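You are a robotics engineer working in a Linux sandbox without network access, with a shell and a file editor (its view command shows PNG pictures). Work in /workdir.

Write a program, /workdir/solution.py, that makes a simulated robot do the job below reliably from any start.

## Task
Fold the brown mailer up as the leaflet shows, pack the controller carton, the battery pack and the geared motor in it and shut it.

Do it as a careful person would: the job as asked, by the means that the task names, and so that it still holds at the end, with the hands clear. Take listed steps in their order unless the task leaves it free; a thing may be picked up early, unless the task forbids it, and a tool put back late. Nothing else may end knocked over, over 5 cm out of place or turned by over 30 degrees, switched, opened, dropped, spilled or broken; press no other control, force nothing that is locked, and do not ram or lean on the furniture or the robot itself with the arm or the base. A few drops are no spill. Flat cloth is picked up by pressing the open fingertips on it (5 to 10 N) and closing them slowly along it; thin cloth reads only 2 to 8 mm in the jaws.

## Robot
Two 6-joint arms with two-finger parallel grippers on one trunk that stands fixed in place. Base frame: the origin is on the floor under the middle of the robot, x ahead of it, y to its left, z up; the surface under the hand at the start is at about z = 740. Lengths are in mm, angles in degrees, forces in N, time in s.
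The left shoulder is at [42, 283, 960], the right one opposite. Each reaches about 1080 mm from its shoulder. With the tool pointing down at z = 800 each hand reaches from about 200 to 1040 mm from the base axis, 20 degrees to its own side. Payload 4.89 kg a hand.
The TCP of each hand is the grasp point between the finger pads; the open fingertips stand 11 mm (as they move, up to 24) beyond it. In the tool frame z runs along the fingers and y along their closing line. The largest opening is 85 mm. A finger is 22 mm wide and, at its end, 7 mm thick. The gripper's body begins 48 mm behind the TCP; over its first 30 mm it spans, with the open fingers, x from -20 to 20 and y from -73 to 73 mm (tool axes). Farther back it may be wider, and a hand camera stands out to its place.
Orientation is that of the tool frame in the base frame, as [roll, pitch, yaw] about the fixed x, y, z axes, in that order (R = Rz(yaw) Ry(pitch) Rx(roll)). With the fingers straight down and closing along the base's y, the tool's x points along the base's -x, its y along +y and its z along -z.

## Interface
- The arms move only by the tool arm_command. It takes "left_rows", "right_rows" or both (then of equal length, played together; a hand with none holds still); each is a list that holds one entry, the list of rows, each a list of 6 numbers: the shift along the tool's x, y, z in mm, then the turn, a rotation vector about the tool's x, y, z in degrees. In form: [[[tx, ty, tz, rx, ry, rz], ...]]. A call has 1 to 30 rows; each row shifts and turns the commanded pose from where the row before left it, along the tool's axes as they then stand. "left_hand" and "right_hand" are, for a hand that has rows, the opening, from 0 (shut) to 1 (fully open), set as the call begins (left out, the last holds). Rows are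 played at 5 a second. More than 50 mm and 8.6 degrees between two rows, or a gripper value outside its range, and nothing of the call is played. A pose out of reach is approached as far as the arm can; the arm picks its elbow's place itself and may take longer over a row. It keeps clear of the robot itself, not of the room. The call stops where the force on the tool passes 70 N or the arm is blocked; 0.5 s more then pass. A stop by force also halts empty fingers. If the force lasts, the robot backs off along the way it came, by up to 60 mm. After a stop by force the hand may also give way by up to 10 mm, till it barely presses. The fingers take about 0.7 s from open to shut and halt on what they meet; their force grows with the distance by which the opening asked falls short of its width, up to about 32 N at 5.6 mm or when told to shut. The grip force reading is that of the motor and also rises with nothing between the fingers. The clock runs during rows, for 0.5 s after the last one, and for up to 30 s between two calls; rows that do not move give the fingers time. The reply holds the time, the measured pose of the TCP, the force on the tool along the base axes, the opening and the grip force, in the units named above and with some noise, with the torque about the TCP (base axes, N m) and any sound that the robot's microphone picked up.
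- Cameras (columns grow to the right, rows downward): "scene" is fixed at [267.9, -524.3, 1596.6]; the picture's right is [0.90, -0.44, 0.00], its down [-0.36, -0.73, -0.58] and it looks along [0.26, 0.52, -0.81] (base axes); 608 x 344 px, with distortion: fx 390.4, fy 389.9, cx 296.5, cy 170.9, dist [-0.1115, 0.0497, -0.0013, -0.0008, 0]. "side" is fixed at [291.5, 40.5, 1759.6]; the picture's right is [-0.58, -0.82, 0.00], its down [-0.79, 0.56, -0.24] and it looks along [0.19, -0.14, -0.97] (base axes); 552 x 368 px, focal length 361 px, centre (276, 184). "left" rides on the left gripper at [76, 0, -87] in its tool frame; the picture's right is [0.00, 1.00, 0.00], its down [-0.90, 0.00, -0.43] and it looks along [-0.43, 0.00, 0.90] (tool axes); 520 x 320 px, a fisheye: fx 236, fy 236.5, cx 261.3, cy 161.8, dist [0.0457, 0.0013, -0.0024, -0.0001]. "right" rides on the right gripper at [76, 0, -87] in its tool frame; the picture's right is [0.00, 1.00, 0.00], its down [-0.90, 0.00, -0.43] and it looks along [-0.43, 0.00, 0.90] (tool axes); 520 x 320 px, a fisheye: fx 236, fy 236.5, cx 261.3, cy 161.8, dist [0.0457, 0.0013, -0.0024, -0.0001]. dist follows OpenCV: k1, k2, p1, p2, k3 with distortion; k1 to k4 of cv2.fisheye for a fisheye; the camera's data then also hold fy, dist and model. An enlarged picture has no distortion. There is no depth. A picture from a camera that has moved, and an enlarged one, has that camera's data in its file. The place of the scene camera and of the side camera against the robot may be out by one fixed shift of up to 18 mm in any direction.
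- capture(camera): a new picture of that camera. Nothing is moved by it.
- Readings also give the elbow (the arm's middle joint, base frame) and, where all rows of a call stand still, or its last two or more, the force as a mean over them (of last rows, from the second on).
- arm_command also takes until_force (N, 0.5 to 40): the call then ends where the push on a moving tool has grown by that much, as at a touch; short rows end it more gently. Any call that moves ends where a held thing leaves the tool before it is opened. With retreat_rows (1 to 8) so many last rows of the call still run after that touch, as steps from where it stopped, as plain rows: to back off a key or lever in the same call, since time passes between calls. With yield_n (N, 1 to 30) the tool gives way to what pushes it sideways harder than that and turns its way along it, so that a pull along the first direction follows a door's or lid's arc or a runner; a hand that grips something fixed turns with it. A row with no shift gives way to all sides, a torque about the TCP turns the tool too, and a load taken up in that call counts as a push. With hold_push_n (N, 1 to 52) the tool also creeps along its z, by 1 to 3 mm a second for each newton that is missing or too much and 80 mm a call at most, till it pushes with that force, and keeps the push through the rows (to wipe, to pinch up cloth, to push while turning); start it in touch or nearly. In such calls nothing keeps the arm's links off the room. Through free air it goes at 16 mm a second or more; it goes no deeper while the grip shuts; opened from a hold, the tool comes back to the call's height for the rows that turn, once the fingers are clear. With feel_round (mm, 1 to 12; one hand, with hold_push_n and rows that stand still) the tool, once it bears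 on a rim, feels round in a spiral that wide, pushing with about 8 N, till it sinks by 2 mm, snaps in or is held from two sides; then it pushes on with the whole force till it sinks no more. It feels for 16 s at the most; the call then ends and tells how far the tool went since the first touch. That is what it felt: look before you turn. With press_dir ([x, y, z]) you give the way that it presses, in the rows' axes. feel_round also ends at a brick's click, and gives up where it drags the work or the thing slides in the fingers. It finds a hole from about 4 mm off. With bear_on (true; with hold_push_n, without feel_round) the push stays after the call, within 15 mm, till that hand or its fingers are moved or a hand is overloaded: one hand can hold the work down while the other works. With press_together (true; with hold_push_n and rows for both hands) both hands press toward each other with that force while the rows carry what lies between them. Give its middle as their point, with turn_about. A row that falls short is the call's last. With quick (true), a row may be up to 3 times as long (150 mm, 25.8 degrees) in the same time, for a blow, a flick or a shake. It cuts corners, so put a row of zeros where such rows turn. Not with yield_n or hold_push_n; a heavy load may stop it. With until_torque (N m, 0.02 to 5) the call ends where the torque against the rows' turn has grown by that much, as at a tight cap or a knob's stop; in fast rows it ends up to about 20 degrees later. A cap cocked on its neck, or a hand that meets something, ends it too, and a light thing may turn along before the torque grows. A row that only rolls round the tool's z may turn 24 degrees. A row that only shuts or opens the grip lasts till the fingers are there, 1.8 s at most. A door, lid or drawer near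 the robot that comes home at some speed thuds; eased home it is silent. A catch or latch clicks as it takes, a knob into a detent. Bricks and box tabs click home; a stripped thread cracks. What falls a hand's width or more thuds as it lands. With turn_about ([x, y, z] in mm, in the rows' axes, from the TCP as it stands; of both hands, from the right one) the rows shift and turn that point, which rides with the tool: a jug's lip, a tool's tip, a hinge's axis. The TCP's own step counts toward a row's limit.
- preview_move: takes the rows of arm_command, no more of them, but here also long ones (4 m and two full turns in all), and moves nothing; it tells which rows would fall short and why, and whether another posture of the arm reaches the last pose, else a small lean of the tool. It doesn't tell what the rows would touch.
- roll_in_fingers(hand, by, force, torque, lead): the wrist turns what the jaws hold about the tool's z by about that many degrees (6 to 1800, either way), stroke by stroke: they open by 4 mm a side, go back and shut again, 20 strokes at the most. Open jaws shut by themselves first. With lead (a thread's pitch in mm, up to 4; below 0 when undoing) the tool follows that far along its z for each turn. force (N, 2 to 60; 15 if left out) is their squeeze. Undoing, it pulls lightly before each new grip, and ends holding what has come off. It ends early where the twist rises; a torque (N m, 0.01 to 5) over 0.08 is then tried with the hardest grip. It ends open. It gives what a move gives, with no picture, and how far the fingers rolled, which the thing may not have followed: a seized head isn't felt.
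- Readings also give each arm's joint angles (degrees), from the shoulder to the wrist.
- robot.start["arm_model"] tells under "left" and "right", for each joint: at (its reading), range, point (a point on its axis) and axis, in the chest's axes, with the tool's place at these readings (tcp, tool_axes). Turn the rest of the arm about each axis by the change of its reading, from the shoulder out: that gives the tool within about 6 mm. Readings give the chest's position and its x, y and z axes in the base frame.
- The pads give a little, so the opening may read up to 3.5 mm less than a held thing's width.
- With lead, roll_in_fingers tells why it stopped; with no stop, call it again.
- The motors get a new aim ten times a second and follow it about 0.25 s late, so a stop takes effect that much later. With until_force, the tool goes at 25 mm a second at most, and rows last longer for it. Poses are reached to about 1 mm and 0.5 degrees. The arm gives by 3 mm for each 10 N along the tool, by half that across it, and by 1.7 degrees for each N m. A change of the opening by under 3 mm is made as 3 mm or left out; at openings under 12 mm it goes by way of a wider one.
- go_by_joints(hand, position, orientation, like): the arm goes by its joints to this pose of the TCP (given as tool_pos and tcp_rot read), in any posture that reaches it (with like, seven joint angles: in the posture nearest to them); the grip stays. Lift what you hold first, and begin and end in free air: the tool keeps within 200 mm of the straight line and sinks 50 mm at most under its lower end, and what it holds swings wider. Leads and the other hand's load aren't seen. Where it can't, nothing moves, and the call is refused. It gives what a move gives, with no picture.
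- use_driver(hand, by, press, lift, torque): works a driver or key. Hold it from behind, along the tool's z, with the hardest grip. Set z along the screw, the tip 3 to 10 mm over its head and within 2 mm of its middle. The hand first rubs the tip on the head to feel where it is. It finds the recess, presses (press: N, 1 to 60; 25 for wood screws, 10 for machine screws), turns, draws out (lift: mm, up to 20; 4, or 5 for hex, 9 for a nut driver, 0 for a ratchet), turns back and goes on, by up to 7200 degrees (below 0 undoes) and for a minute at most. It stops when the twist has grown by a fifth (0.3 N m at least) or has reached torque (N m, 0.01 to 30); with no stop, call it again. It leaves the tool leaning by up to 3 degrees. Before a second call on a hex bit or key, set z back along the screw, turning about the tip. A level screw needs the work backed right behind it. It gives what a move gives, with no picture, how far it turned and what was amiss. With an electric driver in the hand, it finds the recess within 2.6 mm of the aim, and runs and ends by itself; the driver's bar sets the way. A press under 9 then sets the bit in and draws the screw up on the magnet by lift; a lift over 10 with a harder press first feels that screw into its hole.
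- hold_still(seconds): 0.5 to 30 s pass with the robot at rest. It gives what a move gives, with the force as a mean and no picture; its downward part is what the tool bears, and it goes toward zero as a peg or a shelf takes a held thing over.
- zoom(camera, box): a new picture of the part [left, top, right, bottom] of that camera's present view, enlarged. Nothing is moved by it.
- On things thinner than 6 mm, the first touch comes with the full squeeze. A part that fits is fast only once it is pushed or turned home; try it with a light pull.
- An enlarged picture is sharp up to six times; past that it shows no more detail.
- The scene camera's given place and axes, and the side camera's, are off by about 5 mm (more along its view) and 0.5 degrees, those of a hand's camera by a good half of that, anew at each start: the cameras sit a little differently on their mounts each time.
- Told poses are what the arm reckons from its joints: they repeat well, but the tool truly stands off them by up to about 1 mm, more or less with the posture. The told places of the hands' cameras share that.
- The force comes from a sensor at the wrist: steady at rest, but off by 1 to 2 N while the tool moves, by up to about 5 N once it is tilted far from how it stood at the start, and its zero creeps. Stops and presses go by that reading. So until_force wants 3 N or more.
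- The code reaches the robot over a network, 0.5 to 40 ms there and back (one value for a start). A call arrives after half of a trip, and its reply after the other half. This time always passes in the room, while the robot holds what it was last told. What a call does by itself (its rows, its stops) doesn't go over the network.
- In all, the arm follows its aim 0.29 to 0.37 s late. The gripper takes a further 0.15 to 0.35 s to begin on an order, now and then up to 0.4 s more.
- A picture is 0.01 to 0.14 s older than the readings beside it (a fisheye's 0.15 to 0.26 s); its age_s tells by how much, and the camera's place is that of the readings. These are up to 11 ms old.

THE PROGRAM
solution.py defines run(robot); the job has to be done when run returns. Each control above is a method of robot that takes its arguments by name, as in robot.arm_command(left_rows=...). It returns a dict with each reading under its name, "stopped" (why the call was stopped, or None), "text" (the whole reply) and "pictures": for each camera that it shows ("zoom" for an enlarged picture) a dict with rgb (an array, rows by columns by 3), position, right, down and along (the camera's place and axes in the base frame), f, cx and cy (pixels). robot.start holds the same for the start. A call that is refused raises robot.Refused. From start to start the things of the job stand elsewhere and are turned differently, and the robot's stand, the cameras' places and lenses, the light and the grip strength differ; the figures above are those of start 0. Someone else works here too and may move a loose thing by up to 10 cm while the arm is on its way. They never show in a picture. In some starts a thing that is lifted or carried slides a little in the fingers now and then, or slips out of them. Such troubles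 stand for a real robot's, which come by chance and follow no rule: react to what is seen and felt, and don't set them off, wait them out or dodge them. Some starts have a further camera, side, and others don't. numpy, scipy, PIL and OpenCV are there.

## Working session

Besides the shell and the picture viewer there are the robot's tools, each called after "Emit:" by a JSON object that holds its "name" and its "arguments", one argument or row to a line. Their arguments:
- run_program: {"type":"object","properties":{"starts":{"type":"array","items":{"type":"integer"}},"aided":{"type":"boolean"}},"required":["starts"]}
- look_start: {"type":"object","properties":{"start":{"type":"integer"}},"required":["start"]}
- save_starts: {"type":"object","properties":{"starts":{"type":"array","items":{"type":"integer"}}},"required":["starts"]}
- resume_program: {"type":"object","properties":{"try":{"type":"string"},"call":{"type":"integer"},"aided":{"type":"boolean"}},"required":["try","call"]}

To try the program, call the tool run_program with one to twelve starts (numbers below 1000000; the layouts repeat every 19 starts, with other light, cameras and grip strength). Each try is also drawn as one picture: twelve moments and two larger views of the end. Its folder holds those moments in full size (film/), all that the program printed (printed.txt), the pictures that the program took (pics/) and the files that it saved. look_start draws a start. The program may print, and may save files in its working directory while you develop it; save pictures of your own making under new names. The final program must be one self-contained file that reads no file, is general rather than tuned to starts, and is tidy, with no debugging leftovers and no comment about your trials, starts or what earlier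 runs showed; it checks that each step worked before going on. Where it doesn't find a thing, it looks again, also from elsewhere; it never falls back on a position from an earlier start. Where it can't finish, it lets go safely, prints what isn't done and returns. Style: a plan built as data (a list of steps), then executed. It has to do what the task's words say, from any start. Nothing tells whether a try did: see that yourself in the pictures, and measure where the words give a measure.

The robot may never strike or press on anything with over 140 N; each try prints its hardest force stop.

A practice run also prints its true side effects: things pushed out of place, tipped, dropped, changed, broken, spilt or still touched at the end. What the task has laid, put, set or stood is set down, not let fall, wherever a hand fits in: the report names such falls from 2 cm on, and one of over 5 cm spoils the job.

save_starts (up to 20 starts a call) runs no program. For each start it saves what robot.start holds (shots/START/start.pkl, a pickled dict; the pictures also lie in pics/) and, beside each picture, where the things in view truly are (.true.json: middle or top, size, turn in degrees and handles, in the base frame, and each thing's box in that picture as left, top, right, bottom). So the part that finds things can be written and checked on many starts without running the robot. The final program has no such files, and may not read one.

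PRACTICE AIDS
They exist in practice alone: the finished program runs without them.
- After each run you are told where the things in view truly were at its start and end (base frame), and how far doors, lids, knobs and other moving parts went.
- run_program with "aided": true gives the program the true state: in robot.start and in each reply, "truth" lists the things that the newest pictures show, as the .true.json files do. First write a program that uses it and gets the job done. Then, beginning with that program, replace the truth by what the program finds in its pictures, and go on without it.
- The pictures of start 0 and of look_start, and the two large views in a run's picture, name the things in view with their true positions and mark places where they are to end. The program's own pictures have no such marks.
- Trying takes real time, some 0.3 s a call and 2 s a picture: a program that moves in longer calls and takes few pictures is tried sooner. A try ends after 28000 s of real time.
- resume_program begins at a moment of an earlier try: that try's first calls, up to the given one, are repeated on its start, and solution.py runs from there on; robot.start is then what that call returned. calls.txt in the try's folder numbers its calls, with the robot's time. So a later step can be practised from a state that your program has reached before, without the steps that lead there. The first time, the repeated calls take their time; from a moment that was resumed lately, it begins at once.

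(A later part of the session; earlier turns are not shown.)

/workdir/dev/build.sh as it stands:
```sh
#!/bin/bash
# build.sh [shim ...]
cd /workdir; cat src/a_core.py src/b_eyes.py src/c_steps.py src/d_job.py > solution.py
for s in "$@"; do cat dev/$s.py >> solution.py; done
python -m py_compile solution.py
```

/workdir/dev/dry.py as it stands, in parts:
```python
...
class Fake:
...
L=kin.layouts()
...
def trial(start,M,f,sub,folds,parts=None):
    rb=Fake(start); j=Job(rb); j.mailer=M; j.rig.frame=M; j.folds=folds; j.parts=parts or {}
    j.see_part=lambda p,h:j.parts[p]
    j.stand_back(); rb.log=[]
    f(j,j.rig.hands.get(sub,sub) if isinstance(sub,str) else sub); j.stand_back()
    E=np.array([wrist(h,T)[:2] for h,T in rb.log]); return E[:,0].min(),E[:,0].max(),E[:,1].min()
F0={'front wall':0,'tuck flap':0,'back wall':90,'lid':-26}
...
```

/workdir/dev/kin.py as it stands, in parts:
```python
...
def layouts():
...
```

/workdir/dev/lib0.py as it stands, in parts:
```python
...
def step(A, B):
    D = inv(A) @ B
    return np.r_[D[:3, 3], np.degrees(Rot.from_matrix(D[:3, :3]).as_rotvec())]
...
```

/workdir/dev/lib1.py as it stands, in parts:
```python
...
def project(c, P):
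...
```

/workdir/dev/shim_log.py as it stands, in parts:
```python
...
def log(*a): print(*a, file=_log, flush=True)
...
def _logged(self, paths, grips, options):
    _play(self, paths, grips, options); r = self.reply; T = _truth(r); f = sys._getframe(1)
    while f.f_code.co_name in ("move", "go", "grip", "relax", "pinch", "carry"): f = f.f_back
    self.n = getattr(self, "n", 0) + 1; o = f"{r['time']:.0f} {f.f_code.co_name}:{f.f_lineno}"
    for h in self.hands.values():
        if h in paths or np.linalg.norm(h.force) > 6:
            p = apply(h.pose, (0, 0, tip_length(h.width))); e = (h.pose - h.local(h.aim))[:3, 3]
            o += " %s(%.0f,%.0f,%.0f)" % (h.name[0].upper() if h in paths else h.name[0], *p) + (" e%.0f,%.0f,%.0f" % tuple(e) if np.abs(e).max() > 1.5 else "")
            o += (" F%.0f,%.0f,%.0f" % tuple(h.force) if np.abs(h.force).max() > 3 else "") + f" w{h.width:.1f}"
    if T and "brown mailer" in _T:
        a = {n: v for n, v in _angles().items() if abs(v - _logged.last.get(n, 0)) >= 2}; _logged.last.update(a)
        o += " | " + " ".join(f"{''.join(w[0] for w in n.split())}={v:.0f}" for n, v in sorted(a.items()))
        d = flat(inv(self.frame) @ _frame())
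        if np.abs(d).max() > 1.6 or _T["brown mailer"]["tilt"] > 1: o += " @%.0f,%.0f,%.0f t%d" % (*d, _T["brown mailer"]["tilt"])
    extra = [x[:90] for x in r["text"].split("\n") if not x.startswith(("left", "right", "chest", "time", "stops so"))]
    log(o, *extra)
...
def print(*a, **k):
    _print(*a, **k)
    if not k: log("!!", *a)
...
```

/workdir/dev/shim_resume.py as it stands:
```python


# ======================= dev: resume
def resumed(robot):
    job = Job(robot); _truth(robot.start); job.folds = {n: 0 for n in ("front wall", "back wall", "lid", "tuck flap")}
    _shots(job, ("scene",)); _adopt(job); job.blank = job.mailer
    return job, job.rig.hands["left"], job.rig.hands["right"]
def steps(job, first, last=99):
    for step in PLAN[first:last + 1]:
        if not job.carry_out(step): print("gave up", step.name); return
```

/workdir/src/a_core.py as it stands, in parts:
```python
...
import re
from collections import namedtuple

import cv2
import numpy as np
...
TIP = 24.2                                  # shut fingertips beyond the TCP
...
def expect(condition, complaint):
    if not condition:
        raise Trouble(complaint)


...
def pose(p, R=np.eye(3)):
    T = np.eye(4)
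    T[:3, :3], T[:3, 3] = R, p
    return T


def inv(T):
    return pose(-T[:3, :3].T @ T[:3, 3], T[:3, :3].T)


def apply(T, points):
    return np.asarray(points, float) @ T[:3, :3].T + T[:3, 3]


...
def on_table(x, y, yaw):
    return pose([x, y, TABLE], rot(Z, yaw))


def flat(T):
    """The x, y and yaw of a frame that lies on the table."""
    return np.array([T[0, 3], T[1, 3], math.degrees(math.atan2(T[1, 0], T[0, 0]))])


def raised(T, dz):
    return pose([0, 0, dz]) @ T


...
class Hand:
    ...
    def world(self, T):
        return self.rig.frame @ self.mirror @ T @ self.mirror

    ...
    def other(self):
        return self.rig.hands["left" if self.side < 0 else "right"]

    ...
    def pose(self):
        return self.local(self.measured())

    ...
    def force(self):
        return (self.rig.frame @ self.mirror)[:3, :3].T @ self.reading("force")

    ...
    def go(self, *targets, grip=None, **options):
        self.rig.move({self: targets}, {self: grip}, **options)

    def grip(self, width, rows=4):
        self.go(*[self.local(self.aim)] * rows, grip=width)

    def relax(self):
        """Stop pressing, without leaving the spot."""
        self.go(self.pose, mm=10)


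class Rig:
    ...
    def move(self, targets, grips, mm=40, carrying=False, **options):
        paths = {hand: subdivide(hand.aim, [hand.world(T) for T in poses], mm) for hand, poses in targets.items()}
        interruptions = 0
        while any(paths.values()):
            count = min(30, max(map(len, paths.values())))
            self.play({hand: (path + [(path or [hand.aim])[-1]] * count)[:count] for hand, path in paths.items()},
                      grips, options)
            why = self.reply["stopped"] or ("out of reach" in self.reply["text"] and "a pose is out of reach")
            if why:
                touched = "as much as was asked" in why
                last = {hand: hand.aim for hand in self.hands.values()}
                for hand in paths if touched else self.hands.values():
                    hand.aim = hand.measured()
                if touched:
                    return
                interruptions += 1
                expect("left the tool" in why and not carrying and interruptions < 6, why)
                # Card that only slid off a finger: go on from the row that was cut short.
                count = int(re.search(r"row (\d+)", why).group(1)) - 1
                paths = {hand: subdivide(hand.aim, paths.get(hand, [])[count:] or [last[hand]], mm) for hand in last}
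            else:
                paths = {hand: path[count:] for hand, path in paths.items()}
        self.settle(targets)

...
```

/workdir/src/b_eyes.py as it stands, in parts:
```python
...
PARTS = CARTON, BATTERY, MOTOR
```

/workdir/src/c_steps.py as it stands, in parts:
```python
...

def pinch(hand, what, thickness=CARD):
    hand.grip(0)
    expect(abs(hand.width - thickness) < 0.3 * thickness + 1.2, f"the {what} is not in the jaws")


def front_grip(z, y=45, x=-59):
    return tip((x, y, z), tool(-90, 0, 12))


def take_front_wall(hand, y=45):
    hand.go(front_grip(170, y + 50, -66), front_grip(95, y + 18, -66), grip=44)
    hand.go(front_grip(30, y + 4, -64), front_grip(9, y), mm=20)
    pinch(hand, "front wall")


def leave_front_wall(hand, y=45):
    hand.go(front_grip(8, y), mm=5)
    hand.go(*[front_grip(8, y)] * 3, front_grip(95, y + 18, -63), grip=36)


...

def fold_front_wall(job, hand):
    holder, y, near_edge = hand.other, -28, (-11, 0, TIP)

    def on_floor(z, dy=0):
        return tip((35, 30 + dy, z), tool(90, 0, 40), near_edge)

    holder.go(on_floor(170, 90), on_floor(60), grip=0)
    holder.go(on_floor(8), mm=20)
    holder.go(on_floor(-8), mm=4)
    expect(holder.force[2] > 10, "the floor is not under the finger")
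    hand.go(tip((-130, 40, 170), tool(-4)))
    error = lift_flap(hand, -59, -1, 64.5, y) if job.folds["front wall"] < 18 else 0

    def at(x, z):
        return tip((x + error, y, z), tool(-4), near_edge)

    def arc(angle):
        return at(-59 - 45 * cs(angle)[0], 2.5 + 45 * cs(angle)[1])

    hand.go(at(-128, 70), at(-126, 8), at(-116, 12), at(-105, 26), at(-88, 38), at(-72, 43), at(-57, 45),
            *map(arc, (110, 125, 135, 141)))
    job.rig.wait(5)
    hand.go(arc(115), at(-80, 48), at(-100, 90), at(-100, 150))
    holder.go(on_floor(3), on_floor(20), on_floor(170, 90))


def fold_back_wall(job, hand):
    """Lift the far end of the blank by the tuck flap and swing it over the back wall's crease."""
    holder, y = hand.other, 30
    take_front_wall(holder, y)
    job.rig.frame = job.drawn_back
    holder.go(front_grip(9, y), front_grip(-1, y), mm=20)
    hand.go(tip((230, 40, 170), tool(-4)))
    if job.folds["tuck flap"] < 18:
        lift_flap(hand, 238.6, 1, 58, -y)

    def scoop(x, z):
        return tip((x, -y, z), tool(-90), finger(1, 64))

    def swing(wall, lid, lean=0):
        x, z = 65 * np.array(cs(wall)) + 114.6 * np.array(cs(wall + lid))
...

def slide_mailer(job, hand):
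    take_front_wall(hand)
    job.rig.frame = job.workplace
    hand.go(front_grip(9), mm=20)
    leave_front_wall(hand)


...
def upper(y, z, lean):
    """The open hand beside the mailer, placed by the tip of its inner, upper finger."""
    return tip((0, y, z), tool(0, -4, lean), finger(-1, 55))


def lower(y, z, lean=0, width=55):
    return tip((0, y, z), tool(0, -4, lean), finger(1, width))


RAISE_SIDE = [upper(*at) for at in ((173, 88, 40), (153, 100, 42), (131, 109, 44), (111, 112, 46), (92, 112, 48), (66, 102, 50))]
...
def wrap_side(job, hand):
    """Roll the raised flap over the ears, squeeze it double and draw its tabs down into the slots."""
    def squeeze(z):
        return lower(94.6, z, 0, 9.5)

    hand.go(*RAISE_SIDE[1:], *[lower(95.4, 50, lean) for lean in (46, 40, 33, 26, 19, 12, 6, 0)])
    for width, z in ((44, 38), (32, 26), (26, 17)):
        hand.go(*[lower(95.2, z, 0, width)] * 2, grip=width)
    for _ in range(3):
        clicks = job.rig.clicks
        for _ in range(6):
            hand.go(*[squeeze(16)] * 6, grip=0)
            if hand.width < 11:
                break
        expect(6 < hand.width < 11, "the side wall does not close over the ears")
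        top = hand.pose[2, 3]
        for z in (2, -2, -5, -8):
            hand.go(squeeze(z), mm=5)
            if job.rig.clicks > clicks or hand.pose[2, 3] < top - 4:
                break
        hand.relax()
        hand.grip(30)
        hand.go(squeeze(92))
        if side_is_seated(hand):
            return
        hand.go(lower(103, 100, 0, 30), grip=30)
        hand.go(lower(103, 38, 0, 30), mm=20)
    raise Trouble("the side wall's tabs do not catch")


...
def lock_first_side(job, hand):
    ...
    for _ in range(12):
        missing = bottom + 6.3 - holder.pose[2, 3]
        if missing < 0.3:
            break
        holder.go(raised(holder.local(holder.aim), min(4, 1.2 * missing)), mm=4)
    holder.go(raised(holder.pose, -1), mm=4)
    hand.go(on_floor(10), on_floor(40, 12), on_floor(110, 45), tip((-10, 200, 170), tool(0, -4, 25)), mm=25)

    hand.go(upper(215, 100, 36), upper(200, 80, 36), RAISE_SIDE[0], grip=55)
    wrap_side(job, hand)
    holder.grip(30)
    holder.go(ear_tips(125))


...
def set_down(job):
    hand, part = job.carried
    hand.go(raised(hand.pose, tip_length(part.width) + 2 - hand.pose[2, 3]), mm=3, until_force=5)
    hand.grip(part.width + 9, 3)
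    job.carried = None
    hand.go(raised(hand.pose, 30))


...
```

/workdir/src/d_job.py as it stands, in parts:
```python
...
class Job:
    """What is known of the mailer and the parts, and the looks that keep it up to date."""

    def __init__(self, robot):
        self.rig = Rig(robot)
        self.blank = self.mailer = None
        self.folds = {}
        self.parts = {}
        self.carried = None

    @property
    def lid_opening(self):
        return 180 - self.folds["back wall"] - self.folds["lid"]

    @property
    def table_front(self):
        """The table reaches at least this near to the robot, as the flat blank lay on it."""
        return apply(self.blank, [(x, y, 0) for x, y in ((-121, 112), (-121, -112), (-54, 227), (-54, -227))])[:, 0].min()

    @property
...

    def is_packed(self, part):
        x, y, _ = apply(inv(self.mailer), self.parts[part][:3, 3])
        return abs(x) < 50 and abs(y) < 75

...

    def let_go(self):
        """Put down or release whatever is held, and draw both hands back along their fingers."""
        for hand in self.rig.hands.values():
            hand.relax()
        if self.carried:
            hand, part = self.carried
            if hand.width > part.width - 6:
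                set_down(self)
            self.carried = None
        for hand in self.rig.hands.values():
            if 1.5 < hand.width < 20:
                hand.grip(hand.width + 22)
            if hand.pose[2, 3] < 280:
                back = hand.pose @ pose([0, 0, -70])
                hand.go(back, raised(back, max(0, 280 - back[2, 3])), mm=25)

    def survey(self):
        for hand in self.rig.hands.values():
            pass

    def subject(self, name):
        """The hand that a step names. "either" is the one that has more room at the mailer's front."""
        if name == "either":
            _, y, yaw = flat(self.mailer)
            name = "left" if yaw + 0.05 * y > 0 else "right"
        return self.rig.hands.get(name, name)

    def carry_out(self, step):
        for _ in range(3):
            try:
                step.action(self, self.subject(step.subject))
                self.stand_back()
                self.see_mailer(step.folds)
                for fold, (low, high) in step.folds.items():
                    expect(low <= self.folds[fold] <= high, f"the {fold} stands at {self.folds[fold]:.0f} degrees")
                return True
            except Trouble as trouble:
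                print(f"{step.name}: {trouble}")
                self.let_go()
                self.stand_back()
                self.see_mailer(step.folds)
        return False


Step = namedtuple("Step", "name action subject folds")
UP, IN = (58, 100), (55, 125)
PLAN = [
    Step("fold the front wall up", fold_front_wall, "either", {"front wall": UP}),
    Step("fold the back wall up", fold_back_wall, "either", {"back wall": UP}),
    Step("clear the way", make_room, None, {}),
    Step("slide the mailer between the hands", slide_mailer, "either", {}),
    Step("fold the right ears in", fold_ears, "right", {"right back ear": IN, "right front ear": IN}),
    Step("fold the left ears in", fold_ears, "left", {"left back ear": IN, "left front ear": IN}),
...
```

```bash
cd /workdir; python - <<'EOF'
s=open('src/a_core.py').read()
s=s.replace('''                for hand in paths if touched else self.hands.values():
''','''                for hand in self.hands.values() if self.reply["stopped"] and not touched else paths:
''')
open('src/a_core.py','w').write(s)

s=open('src/c_steps.py').read()
s=s.replace('''    take_front_wall(holder, y)
    job.rig.frame = job.drawn_back
    holder.go(front_grip(9, y), front_grip(-1, y), mm=20)
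''','''    take_front_wall(holder, y)
    holder.go(front_grip(-1, y), mm=4)
''')
s=s.replace('''def slide_mailer(job, hand):
    take_front_wall(hand)
    job.rig.frame = job.workplace
    hand.go(front_grip(9), mm=20)
    leave_front_wall(hand)
''','''def slide_mailer(job, place):
    hand = job.hand_at_front()
    take_front_wall(hand)
    job.rig.frame = job.places[place]
    hand.go(front_grip(9), mm=20)
    leave_front_wall(hand)
''')
s=s.replace('''def fold_front_wall(job, hand):
    holder, y, near_edge = hand.other, -28, (-11, 0, TIP)
''','''def fold_front_wall(job, _):
    hand = job.hand_at_front()
    if too_near(hand.other, hand.other.world(pose([35, 200, 0])), 330):
        hand = hand.other
    holder, y, near_edge = hand.other, -28, (-11, 0, TIP)
''')
s=s.replace('''def fold_back_wall(job, hand):
    """Lift the far end of the blank by the tuck flap and swing it over the back wall's crease."""
    holder, y = hand.other, 30
''','''def fold_back_wall(job, _):
    """Lift the far end of the blank by the tuck flap and swing it over the back wall's crease."""
    holder, y = job.hand_at_front(), 30
    hand = holder.other
''')
s=s.replace('''def pinch(hand, what''','''def too_near(hand, T, distance):
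    """Whether a pose is closer than that to the arm's upright first axis."""
    return math.hypot(T[0, 3] - 60, T[1, 3] - hand.side * 420) < distance


def pinch(hand, what''')
s=s.replace('''    hand.go(upper(215, 100, 36), upper(200, 80, 36), RAISE_SIDE[0], grip=55)
''','''    hand.go(upper(240, 120, 36), upper(235, 66, 42), grip=55)
    hand.go(upper(196, 58, 42), upper(182, 72, 41), RAISE_SIDE[0], mm=15)
''')
s=s.replace('''    hand.go(*RAISE_SIDE[1:], *[lower(95.4, 50, lean) for lean in (46, 40, 33, 26, 19, 12, 6, 0)])
''','''    hand.go(*RAISE_SIDE[1:])
    expect(np.linalg.norm(hand.other.force[:2]) < 14 and hand.width < 60, "the side flap does not rise freely")
    hand.go(*[lower(95.4, 50, lean) for lean in (46, 40, 33, 26, 19, 12, 6, 0)])
''')
open('src/c_steps.py','w').write(s)

s=open('src/d_job.py').read()
a=s.index('    @property\n    def table_front'); b=s.index('    def is_packed')
s=s[:a]+'''    def choose_places(self):
        """Where to slide the mailer: first clear of what stands behind it, then where both hands reach all round."""
        x, y, yaw = flat(self.mailer)
        table_front = apply(self.mailer, [(-121, 112, 0), (-121, -112, 0), (-54, 227, 0), (-54, -227, 0)])[:, 0].min()
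        x, y = x - np.clip((x - 330) / 4, 30, 80), y - np.clip(0.2 * y, -50, 50)
        work_x = max(np.clip(x, 440, 540), table_front + 55)
        leeway = np.clip(1.1 * (610 - work_x), 20, 90)
        self.places = {"found": self.mailer,
                       "drawn back": on_table(x, y, np.clip(yaw, -24, 24)),
                       "between the hands": on_table(work_x, np.clip(y, -leeway, leeway), 0)}

    def in_the_way(self, place):
        """Whether a part that lies there would touch the mailer, or be awkward to reach behind it."""
        found, drawn, work = map(flat, self.places.values())
        for start, end, length in ((found, drawn, 340), (drawn, work, 290)):
            for share in np.linspace(0.1, 1, 10):
                x, y, _ = apply(inv(on_table(*start + share * (end - start))), place[:3, 3])
                if -110 < x < 110 and abs(y) < 270 or 0 < x < length and abs(y) < 185:
                    return True
        return False

    def free_spot(self, part):
        here = self.parts[part][:3, 3]
        side = np.sign(apply(inv(self.mailer), here)[1])
        x, y, _ = flat(self.places["between the hands"])
        spots = [on_table(x + dx, y + side * dy, 0) for dx in (-40, 20, 80, 140, 200) for dy in (290, 340, 390, 440)]
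        spots = [spot for spot in spots
                 if not self.in_the_way(spot) and abs((spot - self.places["found"])[1, 3]) < 520
                 and all(np.linalg.norm((spot - at)[:2, 3]) > 110 for other, at in self.parts.items() if other != part)]
        expect(spots, f"there is no room for the {part.name}")
        return min(spots, key=lambda spot: np.linalg.norm(spot[:3, 3] - here))

    def hand_at_front(self):
        """The hand that the front wall is turned to."""
        _, y, yaw = flat(self.mailer)
        return self.rig.hands["right" if yaw + 0.05 * y > 0 else "left"]

    def hand_for(self, part):
        """The hand on the part's side, unless the part lies too close to that arm's shoulder."""
        hand = self.rig.hands["left" if (self.parts[part] - self.mailer)[1, 3] > 0 else "right"]
        return hand.other if too_near(hand, self.parts[part], 290) else hand

'''+s[b:]
s=s.replace("        self.blank = self.mailer = None\n","        self.mailer = None\n        self.places = {}\n")
a=s.index('    def let_go'); b=s.index('    def survey')
s=s[:a]+'''    def let_go(self):
        """Put down or release whatever is held, and draw both hands back along their fingers."""
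        for hand in [*self.rig.hands.values()] * 2:
            with suppress(Trouble):
                if hand.pose[2, 3] < 270:
                    hand.relax()
                    if self.carried and self.carried[0] is hand and hand.width > self.carried[1].width - 6:
                        set_down(self)
                    if 1.5 < hand.width < 20:
                        hand.grip(hand.width + 22)
                    back = hand.pose @ pose([0, 0, -70])
                    hand.go(back, raised(back, max(0, 280 - back[2, 3])), mm=25)
        self.carried = None

'''+s[b:]
a=s.index('    def subject'); b=s.index('    def carry_out')
s=s[:a]+s[b:]
s=s.replace("self.subject(step.subject)","self.rig.hands.get(step.subject, step.subject)")
s=s.replace('''    Step("fold the front wall up", fold_front_wall, "either", {"front wall": UP}),
    Step("fold the back wall up", fold_back_wall, "either", {"back wall": UP}),
    Step("clear the way", make_room, None, {}),
    Step("slide the mailer between the hands", slide_mailer, "either", {}),
''','''    Step("fold the front wall up", fold_front_wall, None, {"front wall": UP}),
    Step("clear the way", make_room, None, {}),
    Step("draw the mailer back", slide_mailer, "drawn back", {}),
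    Step("fold the back wall up", fold_back_wall, None, {"back wall": UP}),
    Step("slide the mailer between the hands", slide_mailer, "between the hands", {}),
''')
open('src/d_job.py','w').write(s)
s=open('src/a_core.py').read()
s=s.replace("from collections import namedtuple\n","from collections import namedtuple\nfrom contextlib import suppress\n")
open('src/a_core.py','w').write(s)
EOF
sed -i 's/job.blank = job.mailer/job.choose_places()/' dev/shim_truth.py dev/shim_resume.py
sed -i 's/if not x.startswith(("left", "right", "chest", "time", "stops so"))\]/if "reach" in x or not x.startswith(("left", "right", "chest", "time", "stops so"))]/; s/x\[:90\]/x[:400 if "reach" in x else 90]/' dev/shim_log.py
cat > dev/dry3.py <<'EOF'
from dry import *
for i,(M,T,s) in L.items():
    j=Job(Fake(s)); j.mailer=M; j.choose_places(); P=j.places
    def wrapf(f):
        def g(jj,sub): jj.places=P; f(jj,sub)
        return g
    o=['%.0f..%.0f'%trial(s,m,wrapf(f),a,F0)[:2] for f,m,a in((fold_front_wall,M,None),(slide_mailer,M,'drawn back'),(fold_back_wall,P['drawn back'],None),(slide_mailer,P['drawn back'],'between the hands'))]
    j.parts={p:on_table(*T[p.name]['centre'][:2],(T[p.name]['yaw']+90)%180-90) for p in PARTS}
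    for p in PARTS:
        if j.in_the_way(j.parts[p]):
            try:
                sp=j.free_spot(p); o.append(f"{p.name[:4]}{flat(j.parts[p])[:2].round()}{j.hand_for(p).name[0]}->{flat(sp)[:2].round()}"); j.parts[p]=sp
            except Exception as e: o.append(p.name+' NO ROOM')
    j.mailer=W=P['between the hands']
    for p in PARTS:
        hh=j.hand_for(p); o.append('%s%s:%.0f..%.0f'%(p.name[0],hh.name[0],*trial(s,W,pack,p,F0,dict(j.parts))[:2]))
    o.append('w%.0f..%.0f'%trial(s,W,lock_first_side,'left',F0)[:2])
    print(i,flat(W)[:2].round(),*o)
EOF
cd dev; python dry3.py; ./build.sh shim_log shim_truth
```

```text
0 [440. -59.] 106..143 113..133 83..152 112..134 cr:106..142 bl:93..154 gl:91..139 w107..146
1 [440.  27.] 113..131 115..140 100..145 114..141 cr:96..145 bl:100..141 gr:37..115 w114..146
2 [512. -70.] 94..124 98..127 39..127 103..130 gear[817. 127.]l->[712. 220.] cr:87..133 bl:83..132 gl:76..126 w95..134
3 [440.  22.] 113..147 115..137 85..144 114..137 cr:97..146 bl:103..151 gl:101..145 w114..146
4 [463. -90.] 99..148 104..139 38..140 108..140 cont[ 551. -496.]r->[ 543. -530.] batt[558. 174.]l->[543. 200.] gear[470.  61.]l->[423. 200.] cr:106..139 bl:86..131 gl:84..136 w100..142
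5 [440.  15.] 115..152 115..137 87..137 114..137 batt[468. 294.]l->[460. 305.] gear[611. 153.]l->[640. 305.] cr:97..153 bl:102..141 gl:93..141 w114..146
6 [440. -44.] 113..142 114..142 78..142 113..142 cr:88..140 bl:95..142 gl:93..138 w109..146
7 [440. -71.] 103..149 113..129 88..138 111..129 cr:107..142 bl:92..132 gl:89..142 w106..146
8 [590.  22.] 73..107 87..105 18..109 94..110 cr:77..117 bl:68..117 gl:81..120 w91..122
9 [440. -88.] 97..151 110..121 89..126 110..121 cr:108..154 bl:89..138 gl:87..140 w104..145
10 [440.  90.] 111..148 111..149 69..149 110..149 cr:88..147 bl:94..143 gl:108..156 w110..145
11 [440.   9.] 115..146 115..135 84..134 114..135 cont[ 644. -244.]r->[ 580. -281.] cr:98..140 bl:101..154 gl:84..138 w114..146
12 [440. -90.] 105..135 111..128 102..132 110..128 cont[ 409. -372.]r->[ 400. -380.] cr:108..149 bl:89..154 gl:87..137 w103..145
13 [440. -45.] 113..147 114..144 86..143 113..144 gear[493. 209.]l->[580. 245.] cr:104..153 bl:95..142 gl:93..137 w109..146
14 [443.  39.] 108..142 112..131 71..131 113..136 cont[ 640. -241.]r->[ 643. -301.] cr:92..140 bl:104..142 gl:98..142 w113..145
15 [440. -79.] 100..140 112..129 81..150 111..129 cont[ 532. -337.]r->[ 520. -369.] cr:107..143 bl:91..139 gl:88..138 w105..145
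16 [440.   3.] 116..153 116..145 93..155 114..145 batt[575. 194.]l->[460. 293.] cr:99..141 bl:101..140 gl:99..141 w113..146
17 [440.  25.] 114..150 115..144 89..146 114..145 batt[534. 185.]l->[520. 315.] cr:96..144 bl:103..141 gl:101..156 w114..146
18 [440.  18.] 115..141 115..142 77..152 114..143 cl:20..118 br:82..115 gl:100..145 w114..146
```

```bash
cd /workdir; cat > dev/looks.py <<'EOF'
import pickle, glob, cv2, numpy as np
def load(run):
    Ls=pickle.load(open(glob.glob(f'/workdir/runs/{run}*/looks.pkl')[0],'rb'))
    for l in Ls:
        for p in l['pics']: p['rgb']=cv2.imdecode(p['rgb'],1)
    return Ls
def sheet(ims,cols,sc=1,path='/workdir/pics/sheet.png'):
    ims=[cv2.resize(i,None,fx=sc,fy=sc,interpolation=cv2.INTER_AREA if sc<1 else cv2.INTER_CUBIC) for i in ims]
    h=max(i.shape[0] for i in ims); w=max(i.shape[1] for i in ims); W=np.zeros((h*((len(ims)+cols-1)//cols),w*cols,3),np.uint8)
    for k,i in enumerate(ims): W[k//cols*h:k//cols*h+i.shape[0],k%cols*w:k%cols*w+i.shape[1]]=i
    cv2.imwrite(path,W[...,::-1])
EOF
cd dev; python -c "
from looks import *
L=load('059_start31'); print([(i,l['tag']) for i,l in enumerate(L)])
M=[l for l in L if l['tag']=='mailer']
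sheet([L[1]['pics'][0]['rgb'],L[1]['pics'][1]['rgb']]+[M[k]['pics'][0]['rgb'] for k in (0,2,6,7,8,9,12,14,15,16)],3)
"
```

```text
[(0, 'start'), (1, 'survey'), (2, 'mailer'), (3, 'mailer'), (4, 'mailer'), (5, 'part'), (6, 'mailer'), (7, 'mailer'), (8, 'mailer'), (9, 'mailer'), (10, 'mailer'), (11, 'mailer'), (12, 'mailer'), (13, 'part'), (14, 'part'), (15, 'mailer'), (16, 'part'), (17, 'part'), (18, 'mailer'), (19, 'part'), (20, 'part'), (21, 'mailer'), (22, 'mailer'), (23, 'mailer'), (24, 'mailer'), (25, 'mailer')]
```

View /workdir/pics/sheet.png

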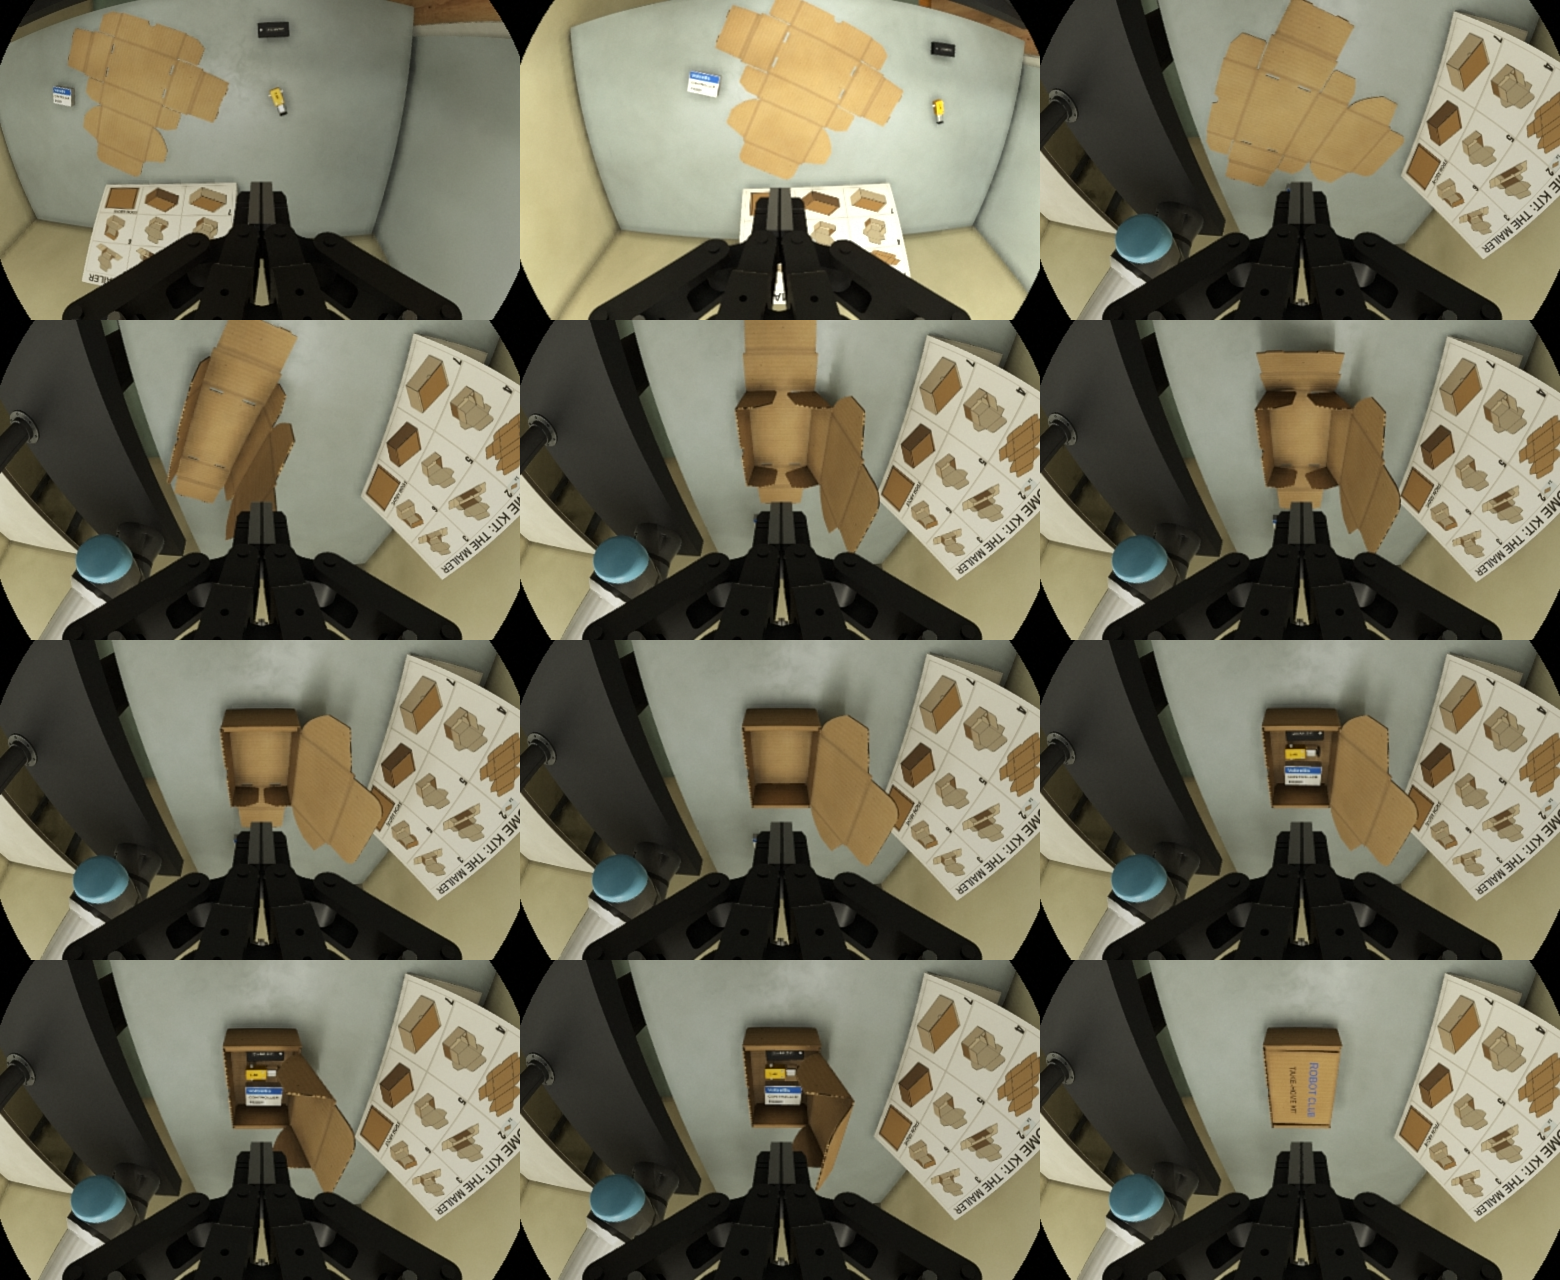

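```bash
cd /workdir/dev; python -c "
from looks import *
ims=[]
for r in ('059_start31','059_start27','058'):
    P=[l for l in load(r) if l['tag']=='part'][-6:]
    ims+=[l['pics'][0]['rgb'][50:230,160:360] for l in P]
sheet(ims,6,1.3)
import kin
exec(open('/workdir/src/a_core.py').read())
from lib0 import *
exec(open('lib1.py').read())
for i,(M,T,s) in kin.layouts().items():
    o=''
    for n in ('left','right'):
        c=s['pictures'][n]; im=c['rgb'].astype(float); im=cv2.blur(im,(5,5))
        def at_(ps):
            uv=project(c,np.array(ps)); ok=(uv[:,0]>30)&(uv[:,0]<490)&(uv[:,1]>3)&(uv[:,1]<185)
            return np.median(im[uv[ok,1].astype(int),uv[ok,0].astype(int)],0) if ok.sum()>2 else np.ones(3)
        a=at_([(M@[x,y,2,1])[:3] for x in range(-100,230,20) for y in (-60,0,60)]); b=at_([(M@[x,y,0,1])[:3] for x in range(-40,250,30) for y in (-330,-260,260,330)])
        f=lambda v:'%3.0f rb%.2f rg%.2f'%(v.mean(),np.log(v[0]/v[2]),np.log(v[0]/v[1]))
        o+=f' | {f(a)} / {f(b)}'
    print(i,o)
"
```

```text
0  | 128 rb0.48 rg0.15 / 138 rb-0.09 rg-0.10 | 137 rb0.58 rg0.20 / 137 rb-0.04 rg-0.03
1  | 123 rb0.56 rg0.20 / 121 rb-0.03 rg-0.05 | 112 rb0.53 rg0.18 / 122 rb-0.09 rg-0.08
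2  | 133 rb0.66 rg0.23 / 144 rb0.09 rg0.00 | 138 rb0.67 rg0.25 / 140 rb0.09 rg0.02
3  | 105 rb0.64 rg0.22 / 130 rb-0.01 rg-0.03 | 117 rb0.52 rg0.14 / 123 rb-0.09 rg-0.11
4  | 147 rb0.73 rg0.25 / 155 rb0.19 rg0.03 | 135 rb0.67 rg0.20 / 149 rb0.09 rg-0.02
5  | 123 rb0.73 rg0.25 / 128 rb0.11 rg0.00 | 127 rb0.70 rg0.24 / 131 rb0.09 rg-0.00
6  | 114 rb0.62 rg0.19 / 130 rb0.03 rg-0.05 | 127 rb0.68 rg0.22 / 115 rb0.08 rg-0.03
7  | 157 rb0.62 rg0.22 / 163 rb0.05 rg0.00 | 144 rb0.48 rg0.14 / 148 rb-0.10 rg-0.09
8  | 131 rb0.66 rg0.22 / 140 rb0.07 rg-0.02 | 147 rb0.60 rg0.19 / 138 rb0.02 rg-0.04
9  | 146 rb0.59 rg0.18 / 169 rb0.01 rg-0.04 | 156 rb0.58 rg0.18 / 152 rb0.03 rg-0.04
10  | 145 rb0.73 rg0.26 / 169 rb0.11 rg0.01 | 123 rb0.88 rg0.34 / 115 rb0.27 rg0.08
11  | 131 rb0.56 rg0.20 / 147 rb-0.03 rg-0.04 | 121 rb0.38 rg0.10 / 128 rb-0.22 rg-0.16
12  | 123 rb0.71 rg0.26 / 157 rb0.08 rg0.01 | 123 rb0.56 rg0.17 / 146 rb-0.07 rg-0.08
13  | 131 rb0.67 rg0.23 /   1 rb0.00 rg0.00 | 135 rb0.65 rg0.23 / 132 rb0.06 rg-0.02
14  | 124 rb0.66 rg0.22 / 133 rb0.04 rg-0.03 | 115 rb0.65 rg0.22 / 130 rb0.02 rg-0.04
15  | 177 rb0.64 rg0.20 / 206 rb0.10 rg0.02 | 170 rb0.60 rg0.18 / 154 rb0.11 rg-0.01
16  | 151 rb0.62 rg0.22 /   1 rb0.00 rg0.00 | 126 rb0.73 rg0.27 / 129 rb0.16 rg0.03
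17  | 189 rb0.63 rg0.19 / 194 rb0.07 rg-0.02 | 156 rb0.72 rg0.24 / 149 rb0.14 rg0.01
18  | 127 rb0.52 rg0.18 / 117 rb-0.08 rg-0.08 | 138 rb0.55 rg0.19 / 132 rb-0.03 rg-0.06
```

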